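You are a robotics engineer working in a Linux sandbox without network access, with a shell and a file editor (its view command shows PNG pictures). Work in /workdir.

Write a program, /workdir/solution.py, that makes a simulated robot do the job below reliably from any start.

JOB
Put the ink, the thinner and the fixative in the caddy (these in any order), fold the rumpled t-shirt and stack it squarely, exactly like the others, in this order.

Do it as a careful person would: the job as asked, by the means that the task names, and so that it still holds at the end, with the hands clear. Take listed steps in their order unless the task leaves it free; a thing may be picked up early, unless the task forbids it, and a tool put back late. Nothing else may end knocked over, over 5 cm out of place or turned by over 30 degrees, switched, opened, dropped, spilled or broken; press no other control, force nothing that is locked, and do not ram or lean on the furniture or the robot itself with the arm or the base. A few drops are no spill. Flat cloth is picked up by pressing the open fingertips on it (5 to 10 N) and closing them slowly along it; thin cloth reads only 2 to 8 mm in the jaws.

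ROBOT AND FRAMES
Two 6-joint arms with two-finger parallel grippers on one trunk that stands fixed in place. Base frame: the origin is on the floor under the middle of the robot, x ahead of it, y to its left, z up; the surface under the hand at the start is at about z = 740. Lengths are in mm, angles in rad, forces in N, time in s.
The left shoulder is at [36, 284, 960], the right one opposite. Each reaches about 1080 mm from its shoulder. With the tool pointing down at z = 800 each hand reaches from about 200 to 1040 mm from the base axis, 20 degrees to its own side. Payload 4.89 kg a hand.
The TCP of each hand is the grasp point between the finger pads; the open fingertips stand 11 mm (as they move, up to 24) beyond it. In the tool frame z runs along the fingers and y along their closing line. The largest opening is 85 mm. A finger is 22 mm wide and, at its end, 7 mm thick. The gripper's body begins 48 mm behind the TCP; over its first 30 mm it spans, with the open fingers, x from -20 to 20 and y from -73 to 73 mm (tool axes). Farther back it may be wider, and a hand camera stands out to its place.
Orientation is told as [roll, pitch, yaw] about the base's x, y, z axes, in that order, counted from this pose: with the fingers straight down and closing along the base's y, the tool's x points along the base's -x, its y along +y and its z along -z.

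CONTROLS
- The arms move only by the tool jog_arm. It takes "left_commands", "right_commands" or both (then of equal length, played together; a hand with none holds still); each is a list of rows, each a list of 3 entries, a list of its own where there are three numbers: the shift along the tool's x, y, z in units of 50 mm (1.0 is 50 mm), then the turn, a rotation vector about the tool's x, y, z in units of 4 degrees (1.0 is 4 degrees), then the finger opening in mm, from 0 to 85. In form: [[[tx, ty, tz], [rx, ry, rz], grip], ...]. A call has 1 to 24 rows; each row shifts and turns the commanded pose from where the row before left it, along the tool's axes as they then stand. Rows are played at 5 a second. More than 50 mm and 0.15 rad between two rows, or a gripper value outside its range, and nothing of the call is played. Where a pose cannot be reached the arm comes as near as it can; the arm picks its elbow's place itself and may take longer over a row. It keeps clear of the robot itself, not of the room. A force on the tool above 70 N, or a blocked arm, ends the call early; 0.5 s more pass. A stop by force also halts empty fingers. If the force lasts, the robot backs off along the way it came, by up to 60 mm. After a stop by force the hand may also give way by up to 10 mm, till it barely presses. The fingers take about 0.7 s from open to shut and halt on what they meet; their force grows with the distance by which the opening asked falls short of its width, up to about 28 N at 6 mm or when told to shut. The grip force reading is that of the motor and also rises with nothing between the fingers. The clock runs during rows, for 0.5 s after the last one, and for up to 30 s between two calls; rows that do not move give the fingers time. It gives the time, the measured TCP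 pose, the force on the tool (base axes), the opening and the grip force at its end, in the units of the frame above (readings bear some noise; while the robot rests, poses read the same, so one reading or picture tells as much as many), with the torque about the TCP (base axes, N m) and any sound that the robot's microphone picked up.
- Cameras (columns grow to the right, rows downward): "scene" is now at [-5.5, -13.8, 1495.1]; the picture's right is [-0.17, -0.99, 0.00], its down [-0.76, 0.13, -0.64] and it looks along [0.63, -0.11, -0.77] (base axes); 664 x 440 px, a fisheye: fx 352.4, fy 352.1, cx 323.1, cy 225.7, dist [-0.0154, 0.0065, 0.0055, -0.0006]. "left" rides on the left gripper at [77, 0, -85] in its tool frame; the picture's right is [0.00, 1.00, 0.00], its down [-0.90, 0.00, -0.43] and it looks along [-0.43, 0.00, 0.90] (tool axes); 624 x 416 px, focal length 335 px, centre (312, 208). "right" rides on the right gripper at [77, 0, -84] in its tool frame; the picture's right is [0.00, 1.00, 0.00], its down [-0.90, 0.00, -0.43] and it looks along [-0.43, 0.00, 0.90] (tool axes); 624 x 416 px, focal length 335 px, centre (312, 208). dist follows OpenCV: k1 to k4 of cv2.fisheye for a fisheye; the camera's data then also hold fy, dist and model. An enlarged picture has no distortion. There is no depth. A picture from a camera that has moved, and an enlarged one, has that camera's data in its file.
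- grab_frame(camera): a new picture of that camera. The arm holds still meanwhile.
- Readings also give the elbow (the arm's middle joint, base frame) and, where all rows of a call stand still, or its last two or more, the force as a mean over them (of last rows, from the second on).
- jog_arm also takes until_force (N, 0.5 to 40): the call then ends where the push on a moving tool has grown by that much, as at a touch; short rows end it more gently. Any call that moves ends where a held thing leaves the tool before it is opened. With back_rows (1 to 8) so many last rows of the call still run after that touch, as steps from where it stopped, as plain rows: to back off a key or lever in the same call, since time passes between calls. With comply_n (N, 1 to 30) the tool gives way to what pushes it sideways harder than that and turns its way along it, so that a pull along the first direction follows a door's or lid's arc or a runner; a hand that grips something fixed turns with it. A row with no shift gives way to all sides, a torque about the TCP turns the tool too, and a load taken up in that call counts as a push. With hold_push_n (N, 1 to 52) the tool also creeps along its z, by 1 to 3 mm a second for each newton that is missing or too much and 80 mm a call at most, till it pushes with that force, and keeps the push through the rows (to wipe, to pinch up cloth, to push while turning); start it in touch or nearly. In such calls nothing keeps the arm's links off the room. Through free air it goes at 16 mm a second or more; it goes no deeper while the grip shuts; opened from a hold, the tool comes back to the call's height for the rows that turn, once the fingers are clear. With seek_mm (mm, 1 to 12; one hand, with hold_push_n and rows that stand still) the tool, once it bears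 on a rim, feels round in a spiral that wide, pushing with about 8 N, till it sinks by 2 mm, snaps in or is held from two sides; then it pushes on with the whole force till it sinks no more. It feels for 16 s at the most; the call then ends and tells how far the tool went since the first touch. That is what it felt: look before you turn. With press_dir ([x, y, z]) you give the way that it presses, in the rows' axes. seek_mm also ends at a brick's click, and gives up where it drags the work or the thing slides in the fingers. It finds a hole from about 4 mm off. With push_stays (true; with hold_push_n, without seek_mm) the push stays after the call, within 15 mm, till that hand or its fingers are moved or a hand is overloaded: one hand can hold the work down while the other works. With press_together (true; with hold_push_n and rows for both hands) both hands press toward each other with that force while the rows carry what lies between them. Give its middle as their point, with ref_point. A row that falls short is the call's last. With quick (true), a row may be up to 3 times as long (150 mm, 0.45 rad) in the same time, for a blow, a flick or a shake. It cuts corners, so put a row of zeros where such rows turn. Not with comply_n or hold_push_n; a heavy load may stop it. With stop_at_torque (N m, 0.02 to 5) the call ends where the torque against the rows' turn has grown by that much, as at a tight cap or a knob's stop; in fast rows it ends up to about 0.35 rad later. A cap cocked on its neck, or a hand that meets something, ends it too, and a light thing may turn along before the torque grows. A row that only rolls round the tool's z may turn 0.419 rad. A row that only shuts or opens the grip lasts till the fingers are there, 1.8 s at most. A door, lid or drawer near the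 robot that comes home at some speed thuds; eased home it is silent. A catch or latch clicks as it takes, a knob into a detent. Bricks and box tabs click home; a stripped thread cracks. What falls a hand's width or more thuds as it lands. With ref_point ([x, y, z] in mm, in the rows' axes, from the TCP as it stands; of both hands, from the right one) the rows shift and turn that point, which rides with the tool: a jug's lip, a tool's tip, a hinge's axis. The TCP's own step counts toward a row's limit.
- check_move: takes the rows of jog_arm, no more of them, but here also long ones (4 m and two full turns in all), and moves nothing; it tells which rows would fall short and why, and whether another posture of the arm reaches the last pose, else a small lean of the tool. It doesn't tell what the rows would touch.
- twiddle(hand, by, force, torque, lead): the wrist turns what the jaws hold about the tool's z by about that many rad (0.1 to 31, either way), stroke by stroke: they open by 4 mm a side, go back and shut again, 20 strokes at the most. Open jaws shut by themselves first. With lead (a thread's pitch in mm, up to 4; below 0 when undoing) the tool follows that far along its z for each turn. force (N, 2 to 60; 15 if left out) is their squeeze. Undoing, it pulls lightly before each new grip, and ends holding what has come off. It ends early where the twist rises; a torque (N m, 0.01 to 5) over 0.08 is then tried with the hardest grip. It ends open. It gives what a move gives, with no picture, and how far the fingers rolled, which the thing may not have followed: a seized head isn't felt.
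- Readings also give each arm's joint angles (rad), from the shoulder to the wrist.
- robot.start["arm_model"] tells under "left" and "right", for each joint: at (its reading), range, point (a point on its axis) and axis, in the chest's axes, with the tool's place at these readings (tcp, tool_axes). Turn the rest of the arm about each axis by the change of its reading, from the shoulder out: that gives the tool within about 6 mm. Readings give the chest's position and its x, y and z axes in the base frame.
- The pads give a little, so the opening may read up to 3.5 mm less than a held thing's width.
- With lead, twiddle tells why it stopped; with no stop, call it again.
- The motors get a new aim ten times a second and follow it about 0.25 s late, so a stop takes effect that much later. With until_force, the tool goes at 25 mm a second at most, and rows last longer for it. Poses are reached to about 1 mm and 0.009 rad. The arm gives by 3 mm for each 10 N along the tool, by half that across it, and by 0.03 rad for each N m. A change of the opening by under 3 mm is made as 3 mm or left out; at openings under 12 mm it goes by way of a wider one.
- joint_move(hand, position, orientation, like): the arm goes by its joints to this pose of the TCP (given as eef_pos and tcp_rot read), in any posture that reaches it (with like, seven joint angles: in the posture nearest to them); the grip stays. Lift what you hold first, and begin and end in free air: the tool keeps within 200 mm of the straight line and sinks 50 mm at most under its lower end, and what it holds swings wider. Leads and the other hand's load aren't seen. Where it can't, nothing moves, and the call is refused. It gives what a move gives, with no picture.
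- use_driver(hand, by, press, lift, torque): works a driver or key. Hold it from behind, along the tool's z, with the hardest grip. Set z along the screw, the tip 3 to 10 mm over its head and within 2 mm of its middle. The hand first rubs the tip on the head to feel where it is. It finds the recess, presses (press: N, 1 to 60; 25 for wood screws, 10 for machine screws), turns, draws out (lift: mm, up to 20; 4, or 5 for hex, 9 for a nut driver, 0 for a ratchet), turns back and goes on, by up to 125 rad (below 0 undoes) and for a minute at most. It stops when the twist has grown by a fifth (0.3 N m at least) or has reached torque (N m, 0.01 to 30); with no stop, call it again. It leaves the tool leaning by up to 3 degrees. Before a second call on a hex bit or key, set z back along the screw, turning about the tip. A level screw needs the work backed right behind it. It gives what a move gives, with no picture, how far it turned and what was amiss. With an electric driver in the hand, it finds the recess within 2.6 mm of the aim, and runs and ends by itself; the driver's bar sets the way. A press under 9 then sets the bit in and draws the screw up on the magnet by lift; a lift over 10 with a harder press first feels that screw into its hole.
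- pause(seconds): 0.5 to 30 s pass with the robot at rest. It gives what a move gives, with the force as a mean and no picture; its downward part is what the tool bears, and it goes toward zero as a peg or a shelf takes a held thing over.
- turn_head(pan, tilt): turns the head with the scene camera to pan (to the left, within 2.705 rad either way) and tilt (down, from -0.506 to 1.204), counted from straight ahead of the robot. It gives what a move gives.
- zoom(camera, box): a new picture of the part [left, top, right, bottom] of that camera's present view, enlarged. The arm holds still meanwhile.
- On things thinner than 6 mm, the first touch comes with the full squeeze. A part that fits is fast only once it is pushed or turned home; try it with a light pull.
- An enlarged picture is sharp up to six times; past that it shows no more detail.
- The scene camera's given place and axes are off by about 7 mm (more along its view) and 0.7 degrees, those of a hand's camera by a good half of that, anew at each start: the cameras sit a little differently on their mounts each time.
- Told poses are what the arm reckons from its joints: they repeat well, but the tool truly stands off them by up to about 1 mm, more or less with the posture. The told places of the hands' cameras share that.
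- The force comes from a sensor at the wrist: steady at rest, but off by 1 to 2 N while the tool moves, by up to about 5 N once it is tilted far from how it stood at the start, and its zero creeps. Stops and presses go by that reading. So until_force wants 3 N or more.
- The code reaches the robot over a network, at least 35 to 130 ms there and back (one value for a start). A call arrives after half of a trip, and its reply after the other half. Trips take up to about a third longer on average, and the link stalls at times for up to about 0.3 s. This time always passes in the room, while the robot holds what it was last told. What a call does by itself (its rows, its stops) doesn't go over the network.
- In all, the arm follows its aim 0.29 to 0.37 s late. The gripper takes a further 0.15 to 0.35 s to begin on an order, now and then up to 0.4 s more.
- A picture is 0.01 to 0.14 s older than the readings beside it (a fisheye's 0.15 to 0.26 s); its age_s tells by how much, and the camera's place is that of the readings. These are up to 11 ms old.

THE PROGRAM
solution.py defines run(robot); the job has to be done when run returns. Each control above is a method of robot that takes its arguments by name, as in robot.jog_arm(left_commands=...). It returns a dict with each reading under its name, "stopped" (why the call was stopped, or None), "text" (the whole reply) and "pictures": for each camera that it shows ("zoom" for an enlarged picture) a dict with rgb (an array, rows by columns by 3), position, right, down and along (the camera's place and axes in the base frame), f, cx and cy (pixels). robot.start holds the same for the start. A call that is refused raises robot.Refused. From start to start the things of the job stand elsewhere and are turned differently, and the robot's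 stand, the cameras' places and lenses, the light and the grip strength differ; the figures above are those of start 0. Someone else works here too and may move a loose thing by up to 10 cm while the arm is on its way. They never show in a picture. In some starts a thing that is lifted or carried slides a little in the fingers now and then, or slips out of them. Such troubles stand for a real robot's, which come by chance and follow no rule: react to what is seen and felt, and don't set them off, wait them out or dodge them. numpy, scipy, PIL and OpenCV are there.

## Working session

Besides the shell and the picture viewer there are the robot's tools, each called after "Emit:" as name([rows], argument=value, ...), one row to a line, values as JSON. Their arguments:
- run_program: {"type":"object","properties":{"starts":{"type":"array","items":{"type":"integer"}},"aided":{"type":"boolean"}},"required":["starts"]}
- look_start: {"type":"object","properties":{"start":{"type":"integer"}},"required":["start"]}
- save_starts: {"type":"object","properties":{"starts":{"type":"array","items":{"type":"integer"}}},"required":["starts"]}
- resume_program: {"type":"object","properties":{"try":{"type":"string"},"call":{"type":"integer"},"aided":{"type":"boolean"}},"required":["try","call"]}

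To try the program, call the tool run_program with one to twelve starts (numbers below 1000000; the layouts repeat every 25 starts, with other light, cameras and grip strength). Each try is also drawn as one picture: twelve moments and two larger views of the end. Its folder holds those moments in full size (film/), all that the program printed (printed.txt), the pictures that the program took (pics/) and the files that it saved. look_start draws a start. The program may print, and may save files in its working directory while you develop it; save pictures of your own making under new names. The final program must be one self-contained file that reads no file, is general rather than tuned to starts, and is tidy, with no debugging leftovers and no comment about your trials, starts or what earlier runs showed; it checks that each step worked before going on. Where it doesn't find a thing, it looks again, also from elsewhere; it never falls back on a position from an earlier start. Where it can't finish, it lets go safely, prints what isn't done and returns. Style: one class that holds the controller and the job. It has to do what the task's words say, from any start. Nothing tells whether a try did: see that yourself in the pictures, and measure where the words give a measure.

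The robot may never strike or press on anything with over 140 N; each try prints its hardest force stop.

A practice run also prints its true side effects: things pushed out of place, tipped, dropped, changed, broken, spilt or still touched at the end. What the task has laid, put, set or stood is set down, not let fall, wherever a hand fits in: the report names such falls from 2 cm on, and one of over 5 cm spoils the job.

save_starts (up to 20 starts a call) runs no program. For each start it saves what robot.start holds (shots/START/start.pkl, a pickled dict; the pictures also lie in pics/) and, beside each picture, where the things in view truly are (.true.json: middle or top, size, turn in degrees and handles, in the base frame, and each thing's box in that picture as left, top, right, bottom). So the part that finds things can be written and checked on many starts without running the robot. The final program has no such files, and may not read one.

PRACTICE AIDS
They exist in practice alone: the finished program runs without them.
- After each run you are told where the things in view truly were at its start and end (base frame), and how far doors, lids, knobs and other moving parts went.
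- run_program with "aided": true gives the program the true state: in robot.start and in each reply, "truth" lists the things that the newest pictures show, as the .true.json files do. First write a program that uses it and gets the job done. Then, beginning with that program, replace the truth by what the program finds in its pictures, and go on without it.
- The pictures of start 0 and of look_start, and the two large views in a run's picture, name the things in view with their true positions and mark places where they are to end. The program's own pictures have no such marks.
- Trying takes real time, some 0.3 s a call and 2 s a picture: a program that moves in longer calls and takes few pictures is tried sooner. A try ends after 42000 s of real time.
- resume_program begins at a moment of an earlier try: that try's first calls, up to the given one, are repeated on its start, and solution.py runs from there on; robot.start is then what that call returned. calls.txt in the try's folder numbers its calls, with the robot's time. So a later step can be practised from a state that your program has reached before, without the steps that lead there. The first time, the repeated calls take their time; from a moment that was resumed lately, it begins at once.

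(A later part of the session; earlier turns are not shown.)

```bash
cd /workdir && ls && wc -l src/*.py && cat src/2_vision.py
```

```text
exp
pics
runs
shots
solution.py
src
start0
tools
view
  344 src/1_motion.py
  264 src/2_vision.py
  178 src/3_bottles.py
  735 src/4_shirt.py
 1521 total
    # ---------------------------------------------------------------- seeing

    @staticmethod
    def project(picture, points):
        """Columns and rows at which points show in a picture, and their depth."""
        rays = np.asarray(points, np.float32) - np.float32(picture["position"])
        x, y, depth = (rays @ np.float32(picture[axis]) for axis in ("right", "down", "along"))
        if picture.get("model") == "fisheye":
            off_axis = np.maximum(np.hypot(x, y), 1e-3)
            angle = np.arctan2(off_axis, depth)
            scale = angle * np.polyval([*picture["dist"][::-1], 1], angle ** 2) / off_axis
        else:
            scale = 1 / np.maximum(depth, 1)
        columns = picture["cx"] + picture["f"] * x * scale
        rows = picture["cy"] + picture.get("fy", picture["f"]) * y * scale
        return np.float32(columns), np.float32(rows), depth

    def picture(self, camera):
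        """A new picture, white-balanced, with a mask of where no arm or held thing is in the way."""
        picture = dict(self.robot.grab_frame(camera=camera)["pictures"][camera])
        free = np.ones(picture["rgb"].shape[:2], np.uint8)
        if camera in SIDE:
            free[185 if self.opening[camera] == 0 else 232:] = 0
        for hand in SIDE.keys() - {camera}:
            balls = self.body(hand, self.where(hand))[30:]
            for column, row, depth, radius in zip(*self.project(picture, balls[:, :3]), balls[:, 3]):
                if depth > 100:
                    cv2.circle(free, (int(column), int(row)), int(picture["f"] * (radius + 12) / depth), 0, -1)
        rgb = np.float32(picture["rgb"])
        samples = rgb[free > 0][::5] + 1
        picture["rgb"] = rgb / np.median(samples / samples.mean(1, keepdims=True), axis=0)
        picture["free"] = free
        return picture

    def top_view(self, pictures, z, without=()):
        """The plane at height z on GRID: in each cell the darkest sight of it, which sheds glare and parallax."""
        view, seen = np.zeros(GRID.shape[:2] + (3,), np.float32), np.zeros(GRID.shape[:2], bool)
        for picture in pictures:
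            free = picture["free"].copy()
            for frame, (half_length, half_width), top in (self.boxes[name] for name in without):
                corners = [[*place(frame, a * (half_length + 8), b * (half_width + 8)), height]
                           for a in (-1, 1) for b in (-1, 1) for height in (TABLE, top)]
                columns, rows, depth = self.project(picture, corners)
                if depth.min() > 20:
                    cv2.fillConvexPoly(free, cv2.convexHull(np.int32(np.stack([columns, rows], 1))), 0)
            columns, rows, _ = self.project(picture, np.dstack([GRID, np.full(seen.shape, z)]))
            rgb = cv2.remap(picture["rgb"], columns, rows, cv2.INTER_LINEAR, borderMode=cv2.BORDER_REPLICATE)
            shown = cv2.remap(free, columns, rows, cv2.INTER_NEAREST) > 0
            taken = shown & (~seen | (rgb.max(2) < view.max(2)))
            view[taken] = rgb[taken]
            seen |= shown
        return view, seen

    def overview(self, pan=-0.05):
        """A picture from the head, with the arms drawn back."""
        self.travel({})
        self.state = self.robot.turn_head(pan=pan, tilt=0.9)
        return [self.picture("scene")]

    def survey(self, centre, height, offsets, hand=None):
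        """Pictures from a hand's camera at a height over the table, at offsets across the arm's direction."""
        hand = hand or min(SIDE, key=lambda hand: length(centre - BASE[hand]))
        outward = unit(centre - BASE[hand])
        across = -SIDE[hand] * left_of(outward)
        centre = BASE[hand] + outward * np.clip(length(centre - BASE[hand]), 330, 940)
        opening = 60 if self.opening[hand] else 0
        pictures = []
        for offset in offsets:
            pose = self.pose(centre + across * (offset + 77), TABLE + height - 109, bearing(across), opening)
            pose[:2] -= max(50 - self.wall_room(self.body(hand, self.fit(hand, pose))), 0) * self.table[1]
            self.travel({hand: pose})
            pictures.append(self.picture(hand))
        return pictures

    @staticmethod
    def coloured(view, hues, saturation=0.55):
        hue, purity, value = cv2.split(cv2.cvtColor(cv2.GaussianBlur(view, (0, 0), 0.7), cv2.COLOR_RGB2HSV))
        return ((hue - hues[0]) % 360 <= hues[1] - hues[0]) & (purity > saturation) & (purity * value > 18)

    @staticmethod
    def patches(mask, least_area, join=0):
        """The mask's connected parts, largest first; parts closer than join count as one."""
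        size = int(join / CELL) + 1
        labels, count = ndimage.label(cv2.dilate(np.uint8(mask), np.ones((size, size))))
        areas = np.bincount(labels[mask], minlength=count + 1) * CELL ** 2
        return [mask & (labels == label) for label in np.argsort(-areas) if areas[label] >= least_area]

    @staticmethod
    def rectangle(points):
        """Centre and long axis, and half sizes, of the smallest rectangle around the points."""
        centre, sizes, angle = cv2.minAreaRect(np.float32(points))
        return (np.array(centre), way(angle + 90 * (sizes[1] > sizes[0]))), np.sort(sizes)[::-1] / 2

    @staticmethod
    def morph(mask, operation, size):
        disc = cv2.getStructuringElement(cv2.MORPH_ELLIPSE, (int(size / CELL) | 1,) * 2)
        return cv2.morphologyEx(np.uint8(mask), operation, disc) > 0

    def white(self, view, seen):
        """Where white cloth shows in one picture: what is parted from the smooth table by an edge, and is lighter."""
        def filled(image, known):
            return image[tuple(ndimage.distance_transform_edt(~known, return_distances=False, return_indices=True))]

        value = np.log(cv2.GaussianBlur(filled(view.max(2), seen), (0, 0), 0.7) + 8)
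        soft = cv2.GaussianBlur(value, (0, 0), 0.9)
        smooth = cv2.morphologyEx(soft - cv2.GaussianBlur(soft, (0, 0), 3), cv2.MORPH_GRADIENT, np.ones((5, 5))) < 0.06
        parts = self.patches(self.morph(seen & smooth, cv2.MORPH_OPEN, 10), 3000)
        if not parts:
            return seen
        contrasts = []
        for part in parts:
            ring = seen & self.morph(part, cv2.MORPH_DILATE, 50) & ~self.morph(part, cv2.MORPH_DILATE, 24)
            contrasts.append(np.percentile((soft - filled(soft, part))[ring], [25, 75]) if ring.any() else (0, 0))
        darker, lighter = np.transpose(contrasts)
        bare = np.any(np.array(parts)[(lighter >= min(0.25, lighter.max())) | (darker > -0.08)], axis=0)
        lift = value - cv2.GaussianBlur(filled(soft, bare), (0, 0), 6)
        seeds = np.int32(bare)
        seeds[~self.morph(bare, cv2.MORPH_DILATE, 18) & (lift > 0.1) & ~self.coloured(view, (0, 360), 0.2)] = 2
        grey = np.uint8(np.clip((value - 3) * 98, 0, 255))
        mask = self.morph(seen & (cv2.watershed(cv2.merge([grey] * 3), seeds) != 1), cv2.MORPH_OPEN, 12)
        return ndimage.binary_fill_holes(self.morph(mask, cv2.MORPH_CLOSE, 16))

    def find_print(self, view, seen):
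        """The frame of a shirt's print, a sunset over a sea: its axis points to the collar."""
        sky, sea = (seen & self.coloured(view, hues, 0.3) for hues in (SKY_HUES, SEA_HUES))
        both = np.minimum(*(cv2.blur(np.float32(part), (55, 55)) for part in (sky, sea))) * (55 * CELL) ** 2
        if both.max() < 1300:
            return None
        centre = GRID[both > 0.9 * both.max()].mean(0)
        near = length(GRID - centre) < 85
        sky, sea = (GRID[self.patches(part & near, 0, join=6)[0]] for part in (sky, sea))
        return (sky.mean(0) + sea.mean(0)) / 2, unit(sky.mean(0) - sea.mean(0))

    def find_pile(self, pictures, z):
        """The pile's frame (its axis points to the collar), its half sizes and the middle of its print."""
        view, seen = self.top_view(pictures, z)
        motif = self.find_print(view, seen)
        if motif is None:
            return None
        value, distance = cv2.GaussianBlur(view.max(2), (0, 0), 0.8), length(GRID - motif[0])
        cloth, around = (np.median(value[seen & (distance > a) & (distance < b)]) for a, b in ((60, 85), (150, 220)))
        white = seen & (distance < 260) & ((value > 0.4 * cloth + 0.6 * around) | (distance < 70))
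        white = cv2.morphologyEx(np.uint8(ndimage.binary_fill_holes(white)), cv2.MORPH_OPEN, np.ones((5, 5))) > 0
        points = next((GRID[part] for part in self.patches(white, 20000) if part[distance < 10].any()), None)
        if points is None:
            return None
        axis = self.rectangle(points)[0][1]
        axis = way(bearing(motif[1]) + wrap(bearing(axis) - bearing(motif[1]), 90))
        low, high = np.percentile(local((motif[0], axis), points), [0.5, 99.5], axis=1)
        return (place((motif[0], axis), *(low + high) / 2), axis), (high - low) / 2, motif[0]

    def collar_offset(self, before, now):
        """How far the collar of a shirt on the pile lies beyond and to the left of the collar under it.

        The prints of both are matched in two pictures from the head. None if the hands hide most of the upper one.
        """
        def tints(view):
            return view / (view.sum(-1, keepdims=True) + 40)

        def misfit(move):
            along, across = local(shifted(pile, *move), points)
            rows, columns = np.float32((place(pile, along[:, None], across[:, None]) - GRID[0, 0]) / CELL).T
            return length(cv2.remap(under, columns[None], rows[None], cv2.INTER_LINEAR) - upper).mean()

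        pile = self.pile[0]
        under = tints(self.top_view([before], TABLE + 41)[0])
        view = self.top_view([dict(now, free=np.ones_like(now["free"]))], TABLE + 65)[0]
        shown = self.coloured(view, (215, 425), 0.35) & (view.max(2) > 70) & (self.off_box(self.boxes["pile"], GRID) < 0)
        points, upper = GRID[shown], tints(view[shown])
        if len(points) * CELL ** 2 < 3600:
            return None
        match = optimize.minimize(misfit, (15, 0, 0), method="Powell")
        along, across, turn = match.x
        return (along - 15, across + 100 * np.sin(np.radians(turn))) if match.fun < 0.06 else None

    @staticmethod
    def profile(image, frame, stations, lanes):
        """An image on GRID, read at stations along a frame (rows) and lanes across it (columns)."""
        points = place(frame, stations[:, None, None], lanes[:, None])
        return ndimage.map_coordinates(image, np.moveaxis((points - GRID[0, 0]) / CELL, -1, 0), order=1)

    def find_table(self, pictures):
        """The table's frame, from the corner beside the pile where two wood-coloured edges meet, toward the wall."""
        view, seen = self.top_view(pictures, TABLE)
        warmth = (view[..., 0] - view[..., 2]) / (view.max(2) + 10) * seen
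        (centre, axis), half, _ = self.boxes["pile"]

        def edge(inward, turns, inset, lanes):
            stations = np.arange(-inset - 170, -inset + 15, CELL)
            frames = [(centre, way(bearing(inward) + turn)) for turn in turns]
            lines = np.array([self.profile(warmth, frame, stations, lanes).mean(1) for frame in frames])
            lines -= ndimage.median_filter(lines, (1, 15))
            turn, station = np.unravel_index(lines.argmax(), lines.shape)
            return frames[turn][1], stations[station]

        back, front = edge(axis, np.arange(-20, 20.1, 0.5), half[0], np.arange(-50, 500, 5.0))
        leftward, right = edge(left_of(back), np.arange(-3, 3.1, 0.25), half[1], np.arange(-600, 100, 5.0))
        self.table = centre + front * back + right * leftward, -left_of(leftward)

    def on_table(self):
        along, across = local(self.table, GRID)
        return (along > 6) & (along < TABLE_DEPTH - 20) & (across > 8) & (across < 1150)

    def find_caddy(self, pictures):
        """The boxes of the caddy and of the row of bottles that it is to hold, or None."""
        view, seen = self.top_view(pictures, TABLE + 30)
        blue = self.morph(seen & self.on_table() & self.coloured(view, CADDY_HUES, 0.38), cv2.MORPH_OPEN, 4)
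        for part in self.patches(blue, 1200, join=40):
            frame, half = self.rectangle(GRID[part])
            if 62 < half[0] < 110 and 25 < half[1] < 70:
                return {"caddy": (frame, np.array([81.0, 39.0]), TABLE + 40),
                        "bottles": (frame, np.array([74.0, 22.0]), TABLE + 80)}
        return None

    def find_bottles(self, pictures, stowed=False):
        """For each bottle outside the caddy, or in it: its frame (toward the cap, if it lies) and its half length."""
        view, seen = self.top_view(pictures, TABLE + 38)
        free = seen & self.on_table() & (self.off_box(self.boxes["pile"], GRID) > -25)
        glaring = (cv2.blur(view.max(2), (3, 3)) > 220) & (self.off_box(self.boxes["caddy"], GRID) > 10)
        found = {}
        for name, hues in BOTTLE_HUES.items():
            tinted = self.coloured(view, hues, 0.36) | glaring & self.coloured(view, (hues[0] - 14, hues[1]), 0.24)
            specks, _ = ndimage.label(free & tinted, np.ones((3, 3)))
            sizes = np.bincount(specks.ravel()) * CELL ** 2
            vivid, shapes = self.coloured(view, hues, 0.5), []
            for part in self.patches((specks > 0) & (sizes[specks] > 40), 100, join=24):
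                (centre, axis), half = self.rectangle(GRID[part])
                inside = self.off_box(self.boxes["caddy"], centre) < -4
                if 7 < half[1] < 26 and half[0] < 50 and vivid[part].sum() > 3 and inside == stowed:
                    shapes.append(((centre, axis if (GRID[part].mean(0) - centre) @ axis > 0 else -axis), half[0]))
            if shapes:
                found[name] = min(shapes, key=lambda shape: length(shape[0][0] - self.boxes["caddy"][0][0]))
        return found

    def find_cloth(self, pictures, z):
        """Takes the largest white thing beside the pile for the shirt; tells whether all of it was in sight."""
        votes, sights = np.zeros((2,) + GRID.shape[:2], int)
        for picture in pictures:
            view, seen = self.top_view([picture], z, without=self.boxes)
            seen &= self.on_table()
            if seen.any():
                window = ndimage.find_objects(np.uint8(seen))[0]
                votes[window] += seen[window] & self.white(view[window], seen[window])
                sights += seen
        parts = self.patches(self.morph(ndimage.binary_fill_holes(2 * votes > sights), cv2.MORPH_OPEN, 8), 5000)
        if not parts:
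            self.cloth_centre = None
            return False
        self.take_cloth(parts[0])
        view, seen = self.top_view(pictures, z)
        inside = self.morph(parts[0], cv2.MORPH_ERODE, 10)
        self.face_up = (inside & self.coloured(view, SEA_HUES, 0.35)).sum() * CELL ** 2 > 600
        return (self.morph(parts[0], cv2.MORPH_DILATE, 10) & ~seen).sum() < 20

    def take_cloth(self, mask):
        contour = max(cv2.findContours(np.uint8(mask), cv2.RETR_EXTERNAL, cv2.CHAIN_APPROX_NONE)[0], key=len)[:, 0]
        self.outline = GRID[contour[:, 1], contour[:, 0]]
        self.cloth = GRID[mask]
        self.cloth_tree = cKDTree(self.cloth)
        self.cloth_centre = self.cloth.mean(0)

    def on_cloth(self, points):
        return self.cloth_tree.query(points, distance_upper_bound=CELL)[0] < CELL
```

```bash
cd /workdir && cat src/1_motion.py
```

```text
"""Puts three bottles in a caddy, then folds a rumpled t-shirt and stacks it on the pile of folded ones.

Lengths are in mm, angles in degrees.
A pose is [x, y, z, lean x, lean y, yaw, opening]: where the shut fingertips are, which way and how far the fingers
lean off the vertical, and their turn. A track is a list of poses; tracks of the two hands are played in step.
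A frame is (origin, axis) on the table; a point in it is (along the axis, to the left of it).
A box is (frame, half sizes, height of its top).
"""
import itertools

import cv2
import numpy as np
from scipy import ndimage, optimize
from scipy.spatial import cKDTree
from scipy.spatial.transform import Rotation

TABLE, TABLE_DEPTH, HOVER = 740.0, 797.0, 870.0
SIDE = {"left": 1, "right": -1}
BASE = {hand: np.array([60.0, 420.0 * side]) for hand, side in SIDE.items()}
REST = {"left": np.array([430.0, 560, 1080, 0, 0, -60, 36]), "right": np.array([430.0, -450, 1080, 0, 0, 60, 36])}
DOWN = np.diag([-1.0, 1.0, -1.0])
UP = np.array([0.0, 0.0, 1.0])
FINGERTIP = 24.0

CELL = 2.0
GRID = np.stack(np.meshgrid(np.arange(100, 1400, CELL), np.arange(-750, 950, CELL), indexing="ij"), -1)
BOTTLE_HUES = {"ink": (315, 368), "thinner": (36, 66), "fixative": (216, 250)}
CADDY_HUES = (180, 213)
SKY_HUES, SEA_HUES = (320, 385), (208, 250)
PANS = (-0.05, -0.4, 0.35)
NARROW, WIDE = (-150, 0), (-300, -110, 80)
BOTTLE_GRIP = TABLE + 36
TIME_LIMIT = 900.0
STACK_TOLERANCE = 25.0
# How far the fingers roll with a flap, how steep their closing line may be, and how far they brush a cloth's end.
ROLLS, LEVEL, BRUSH = (35, 18, 0), 0.09, 40

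# Half of the flat shirt, from the collar to the hem, and the size that it is folded to.
SHIRT = np.array([(0, 55), (30, 100), (60, 145), (112, 230), (185, 195), (230, 156), (445, 156)], float)
FOLDED_LENGTH, FOLDED_HALF_WIDTH = 217.0, 88.0
# How far inside its ends the strip and the packet are pinched, and how far from the collar the hem's pinch is laid.
HEM_INSET, FOLD_INSET, HEM_GOAL = 12.0, 22.0, 46.0
# How far behind the collar's tips the fingers press to drag the strip.
COLLAR_GRIP = 36.0
# Parts of a side to fold it by: how far from the collar, how closely to keep to that, the cloth that the crease takes,
# and how far from the middle the part lies unless it is bunched.
SLEEVE, SEAM, CORNER, STRAY_CORNER = (125, 0.35, 17, 220), (385, 2.0, 14, 0), (500, 1.0, 16, 0), (500, 0.3, 0, 0)


def way(angle):
    return np.stack([np.cos(np.radians(angle)), np.sin(np.radians(angle))], -1)


def bearing(vector):
    return np.degrees(np.arctan2(vector[..., 1], vector[..., 0]))


def length(vector):
    return np.linalg.norm(vector, axis=-1)


def unit(vector):
    return vector / max(length(vector), 1e-9)


def left_of(vector):
    return np.stack([-vector[..., 1], vector[..., 0]], -1)


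def wrap(angle, period=360):
    return (angle + period / 2) % period - period / 2


def place(frame, along, across=0.0):
    return frame[0] + along * frame[1] + across * left_of(frame[1])


def shifted(frame, along, across, turn):
    return place(frame, along, across), way(bearing(frame[1]) + turn)


def local(frame, points):
    return (points - frame[0]) @ frame[1], (points - frame[0]) @ left_of(frame[1])


class Job:
    """The two-arm controller and the job. A step that fails raises RuntimeError and is taken up again by its caller."""

    def __init__(self, robot):
        self.robot = robot
        self.state = robot.start
        self.setbacks = (RuntimeError, ValueError, robot.Refused)
        self.opening = {hand: 85.0 for hand in SIDE}
        self.boxes = {}
        self.table = self.pile = None
        self.cloth = self.outline = self.cloth_tree = self.cloth_centre = None
        self.face_up = False

    # ---------------------------------------------------------------- the arms

    @staticmethod
    def pose(point, z, yaw, opening, lean=(0.0, 0.0)):
        return np.array([point[0], point[1], z, lean[0], lean[1], yaw, opening], float)

    @staticmethod
    def altered(pose, z=None, opening=None):
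        return np.array([*pose[:2], pose[2] if z is None else z, *pose[3:6], pose[6] if opening is None else opening])

    @staticmethod
    def axes(pose):
        """The tool's axes, as columns."""
        lean = cv2.Rodrigues(np.radians([pose[4], -pose[3], 0.0]))[0]
        return lean @ cv2.Rodrigues(np.radians([0.0, 0.0, pose[5]]))[0] @ DOWN

    def backed(self, pose):
        """The pose drawn back along its fingers, to above all things on the table."""
        fingers = self.axes(pose)[:, 2]
        return pose + np.append(fingers * max(HOVER - pose[2], 0) / fingers[2], np.zeros(4))

    def where(self, hand):
        """The measured pose, with its yaw counted the way the wrist is wound."""
        axes = Rotation.from_euler("xyz", self.state[hand + "_tcp_rot"]).as_matrix() @ DOWN
        tip = np.array(self.state[hand + "_eef_pos"]) + FINGERTIP * axes[:, 2]
        lean = unit(axes[:2, 2]) * np.degrees(np.arccos(min(-axes[2, 2], 1.0)))
        turn = self.axes(self.pose(tip, 0, 0, 0, lean)).T @ axes
        joints = np.degrees(self.state[hand + "_joint angles"])
        wound = SIDE[hand] * (joints[6] - joints[0])
        return self.pose(tip, tip[2], wound + wrap(-bearing(turn[:2, 0]) - wound), self.opening[hand], lean)

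    def posture(self, hand, pose):
        """The tool's axes, the arm's forward direction, shoulder to forearm's end, and the wrist's roll."""
        axes = self.axes(pose)
        wrist = pose[:3] - (242 + FINGERTIP) * axes[:, 2] - [*BASE[hand], 960]
        heading = bearing(wrist) + SIDE[hand] * np.degrees(np.arcsin(134 / max(length(wrist[:2]), 140)))
        ahead = np.append(way(heading), 0)
        (x, y, z), (ax, ay, _) = axes[:, 2], ahead
        link = unit(np.array([-z * ax, -z * ay, x * ax + y * ay]))
        forearm_end = wrist - 100 * link
        roll = bearing(-(link @ axes))
        roll += 360 * np.round((pose[5] - heading - roll) / 360)
        return axes, ahead, np.array([forearm_end @ ahead, forearm_end[2]]), roll

    def strain(self, hand, pose):
        """How far a pose is beyond the arm's reach or, below zero, too near its shoulder."""
        forward, up = self.posture(hand, pose)[2]
        span = np.hypot(max(forward, 0), up)
        return span - np.clip(span, 160, 803)

    def fit(self, hand, pose):
        """The pose with the extra lean that the arm needs to reach it, and a yaw that the wrist can give."""
        sign = np.sign(self.strain(hand, pose))
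        if sign:
            lean = self.pose((0, 0), 0, 0, 0, sign * way(bearing(pose[:2] - BASE[hand]) + 8 * SIDE[hand]))
            low, high = 0.0, 66.0
            for _ in range(8):
                middle = (low + high) / 2
                strain = sign * self.strain(hand, pose + middle * lean)
                more = strain > 0 and (sign < 0 or self.strain(hand, pose + (middle + 1) * lean) < strain)
                low, high = (middle, high) if more else (low, middle)
            pose = pose + high * lean
        roll = self.posture(hand, pose)[3]
        return pose - self.pose((0, 0), 0, roll - np.clip(roll, -168, 168), 0)

    def body(self, hand, pose):
        """Balls (x, y, z, radius) that cover the arm; the first thirty are the upper arm, the last ten the fingers."""
        axes, ahead, reach, _ = self.posture(hand, pose)
        x, y, z = axes.T
        span = np.clip(length(reach), 40, 816)
        raised = bearing(reach) + np.degrees(np.arccos((425 ** 2 + span ** 2 - 392 ** 2) / (850 * span)))
        shoulder = np.append(BASE[hand], 960)
        elbow, forearm_end = (shoulder + a * ahead + b * UP for a, b in (425 * way(raised), reach))
        inward = -SIDE[hand] * np.append(left_of(ahead), 0)
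        tcp = pose[:3] - FINGERTIP * z
        wrist = tcp - 242 * z
        links = [(shoulder + 136 * inward, shoulder + 136 * inward + 0.1 * (elbow - shoulder), 86),
                 (shoulder + 138 * inward, elbow + 138 * inward, 62),
                 (elbow + 80 * inward, elbow + 155 * inward - 0.1 * (elbow - shoulder), 96),
                 (elbow, forearm_end, 62), (forearm_end, forearm_end + 144 * inward, 50),
                 (forearm_end + 134 * inward, wrist, 48),
                 (wrist - 20 * z, tcp - 100 * z, 45), (tcp - 65 * z + 40 * y, tcp - 65 * z - 40 * y, 24),
                 (tcp - 95 * z + 60 * x, tcp - 95 * z + 85 * x, 25), (tcp - 110 * z - 30 * x, tcp - 110 * z - 50 * x, 22),
                 (tcp - 50 * z, tcp + 14 * z, 16)]
        ends = np.array([[[*a, radius], [*b, radius]] for a, b, radius in links])
        share = np.linspace(0, 1, 10)[:, None]
        return (ends[:, :1] * (1 - share) + ends[:, 1:] * share).reshape(-1, 4)

    @staticmethod
    def gap(first, second):
        return (length(first[:, None, :3] - second[:, :3]) - first[:, None, 3] - second[:, 3]).min()

    @staticmethod
    def off_box(box, points):
        """Level distance from a box; below zero inside it."""
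        along, across = np.abs(local(box[0], points)) - np.reshape(box[1], (2,) + (1,) * (np.ndim(points) - 1))
        return np.hypot(np.maximum(along, 0), np.maximum(across, 0)) + np.minimum(np.maximum(along, across), 0)

    def wall_room(self, body):
        """How far an arm keeps off the wall behind the table."""
        return TABLE_DEPTH - (local(self.table, body[:, :2])[0] + body[:, 3]).max() if self.table else np.inf

    def headroom(self, body):
        """How far an arm, its fingers aside, keeps off the wall, the table and the things on it."""
        balls = body[:-10]
        room = balls[:, 2] - TABLE
        for box in self.boxes.values():
            room = np.minimum(room, np.hypot(np.maximum(self.off_box(box, balls[:, :2]), 0),
                                             np.maximum(balls[:, 2] - box[2], 0)))
        return min((room - balls[:, 3]).min(), self.wall_room(body))

    def clearance(self, poses):
        """How far the arms keep off each other and off the wall."""
        bodies = [self.body(hand, poses[hand]) for hand in SIDE]
        return min(self.gap(*bodies), *map(self.wall_room, bodies))

    def row(self, start, goal):
        before, after = self.axes(start), self.axes(goal)
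        shift = goal[:3] - start[:3] - FINGERTIP * (after - before)[:, 2]
        return shift @ before, cv2.Rodrigues(before.T @ after)[0].ravel()

    def leg(self, hand, start, goal, count):
        """Poses that the arm can reach, in even steps from where it is to a goal."""
        poses = np.array([self.fit(hand, pose) for pose in np.linspace(start, goal, count + 1)])
        return poses + np.linspace(start - poses[0], np.zeros(7), count + 1)

    def move(self, tracks, step=45.0, **options):
        """Leads the hands through their tracks; tells whether they got there."""
        now = {hand: self.where(hand) for hand in SIDE}
        rows, aims = {hand: [] for hand in tracks}, []
        least_gap = min(self.clearance(now) - 5, 0)
        for goals in zip(*tracks.values()):
            goals = {hand: self.fit(hand, goal) for hand, goal in zip(tracks, goals)}
            count, excess = 0, np.inf
            while excess > 1:
                count = max(count + 1, int(np.ceil(count * min(excess, 60))))
                if count > 150:
                    raise RuntimeError("no smooth way for the arm")
                legs = {hand: self.leg(hand, now[hand], goal, count) for hand, goal in goals.items()}
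                steps = {hand: [self.row(a, b) for a, b in zip(leg, leg[1:])] for hand, leg in legs.items()}
                excess = max(max(length(shift) / step, length(turn) / 0.14)
                             for leg in steps.values() for shift, turn in leg)
            for index in range(count, 0, -2):
                if self.clearance({**now, **{hand: leg[index] for hand, leg in legs.items()}}) < least_gap:
                    raise RuntimeError("an arm would meet the other or the wall")
            aims += list(zip(*legs.values()))[1:]
            for hand, goal in goals.items():
                rows[hand] += [[(shift / 50).tolist(), (np.degrees(turn) / 4).tolist(), float(goal[6])]
                               for shift, turn in steps[hand]]
                now[hand] = legs[hand][-1]
        for first in range(0, len(aims), 24):
            self.play({hand: rows[hand][first:first + 24] for hand in rows}, **options)
            misses = [length(self.where(hand)[:3] - aim[:3]) for hand, aim in zip(rows, aims[:first + 24][-1])]
            if self.state["stopped"] or max(misses) > 20:
                return False
        return True

    def play(self, rows, **options):
        self.state = self.robot.jog_arm(**{hand + "_commands": rows[hand] for hand in rows}, **options)
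        self.opening.update({hand: rows[hand][-1][2] for hand in rows})

    def fingers(self, hands, opening, rows=1, **options):
        self.play({hand: [[[0, 0, 0], [0, 0, 0], float(opening)]] * rows for hand in hands}, **options)

    def width(self, hand):
        return self.state[hand + "_gripper_width"]

    def travel(self, goals):
        """Takes hands through the air to their goals, and the others to rest, by a route that keeps the arms apart."""
        now = {hand: self.where(hand) for hand in SIDE}
        low = {hand: [self.backed(pose)] for hand, pose in now.items() if pose[2] < HOVER - 15}
        if low:
            self.move(low)
            now = {hand: self.where(hand) for hand in SIDE}
        rest = {hand: self.altered(REST[hand], opening=self.opening[hand]) for hand in SIDE}
        goals = {hand: self.fit(hand, goal) for hand, goal in goals.items()}
        end = {**rest, **goals}

        def least_gap(route):
            return min(self.clearance({hand: self.fit(hand, a[hand] + share * (b[hand] - a[hand])) for hand in SIDE})
                       for a, b in zip([now] + route, route) for share in np.linspace(0.1, 1, 8))

        routes = [[end]] + [[{**now, hand: end[hand]}, end] for hand in SIDE]
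        routes += [[{**now, first: rest[first]}, {**end, first: rest[first]}, end] for first in SIDE] + [[rest, end]]
        enough = min(40, self.clearance(end) - 5, self.clearance(now) - 5)
        route = next((route for route in routes if least_gap(route) >= enough), None) or max(routes, key=least_gap)
        if not self.move({hand: [stage[hand] for stage in route] for hand in SIDE}):
            raise RuntimeError("an arm was stopped on its way")

    def choose(self, options, twists=(0,)):
        """Of several sets of tracks, each with the cameras on either side, the best one, and the room that it leaves."""
        best, best_score, best_room = None, -np.inf, None
        for tracks in options:
            choices = []
            for hand, track in tracks.items():
                unturned = self.posture(hand, self.fit(hand, self.pose(track[0], track[0][2], 0, 0, track[0][3:5])))[3]
                roll = wrap(track[0][5] + unturned, 180)
                turns = np.array([roll, roll - np.copysign(180, roll)]) - unturned - track[0][5]
                choices.append([self.rated(hand, track, turn, twist) for turn in turns for twist in twists])
            for chosen in itertools.product(*choices):
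                room = min(choice["room"] for choice in chosen)
                cost = sum(choice["cost"] for choice in chosen)
                if len(chosen) == 2 and min(room, 30) - cost > best_score:
                    room = min(room, *map(self.gap, chosen[0]["bodies"], chosen[1]["bodies"]))
                score = min(room, 30) + 5 * min(room - 8, 0) - cost
                if score > best_score:
                    best, best_score, best_room = dict(zip(tracks, (choice["track"] for choice in chosen))), score, room
            if best_score > 22:
                break
        return best, best_room

    def best_tracks(self, options, twists=(0,)):
        tracks, room = self.choose(options, twists)
        if room < 3:
            raise RuntimeError("no room for the hands")
        return tracks

    def slope(self, hand, pose):
        """How steep the fingers' closing line is once the arm has leant to reach a pose."""
        return abs(self.axes(self.fit(hand, pose))[2, 1])

    def rated(self, hand, track, turn, twist):
        """A track twisted so that both fingertips meet the table at its start, with its room and its drawbacks.

        Cloth that is turned over ends as its mirror image, so a slant pinch is twisted the other way by the end.
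        """
        for twist in twist + np.array(sorted(range(-90, 91, 5), key=abs)):
            slope = self.slope(hand, track[0] + self.pose((0, 0), 0, turn + twist, 0))
            if slope < LEVEL:
                break
        turned = np.array(track)
        turned[:, 5] += turn + np.linspace(twist, -twist if abs(twist) <= 60 else twist, len(track))
        fitted = np.array([self.fit(hand, pose) for pose in turned])
        bodies = [self.body(hand, pose) for pose in (self.backed(fitted[0]), *fitted, self.backed(fitted[-1]))]
        unwound, lean = np.abs(fitted[:, 5] - turned[:, 5]), length(fitted[0, 3:5])
        cost = unwound[0] + 0.3 * unwound.max() + 0.01 * abs(turned[0, 5] - REST[hand][5]) + 0.15 * (abs(twist) + lean)
        room = min(*map(self.headroom, bodies), 5 * (62 - length(fitted[:, 3:5]).max()), 400 * (0.25 - slope),
                   60 - 15 * max(self.strain(hand, pose) for pose in fitted))
        return {"track": list(turned), "bodies": bodies, "room": room, "cost": cost}

    def lean_needed(self, hand, points, z):
        """The lean with which a hand reaches these points at a height; large where it can't."""
        ranges = np.arange(600, 1101, 25.0)
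        leans = [length(self.fit("left", self.pose(BASE["left"] + [r, 0], z, 0, 0))[3:5]) for r in ranges]
        distance = length(points - BASE[hand])
        return np.interp(distance, ranges, leans) + np.maximum(distance - 1050, 0) + np.maximum(280 - distance, 0)
```

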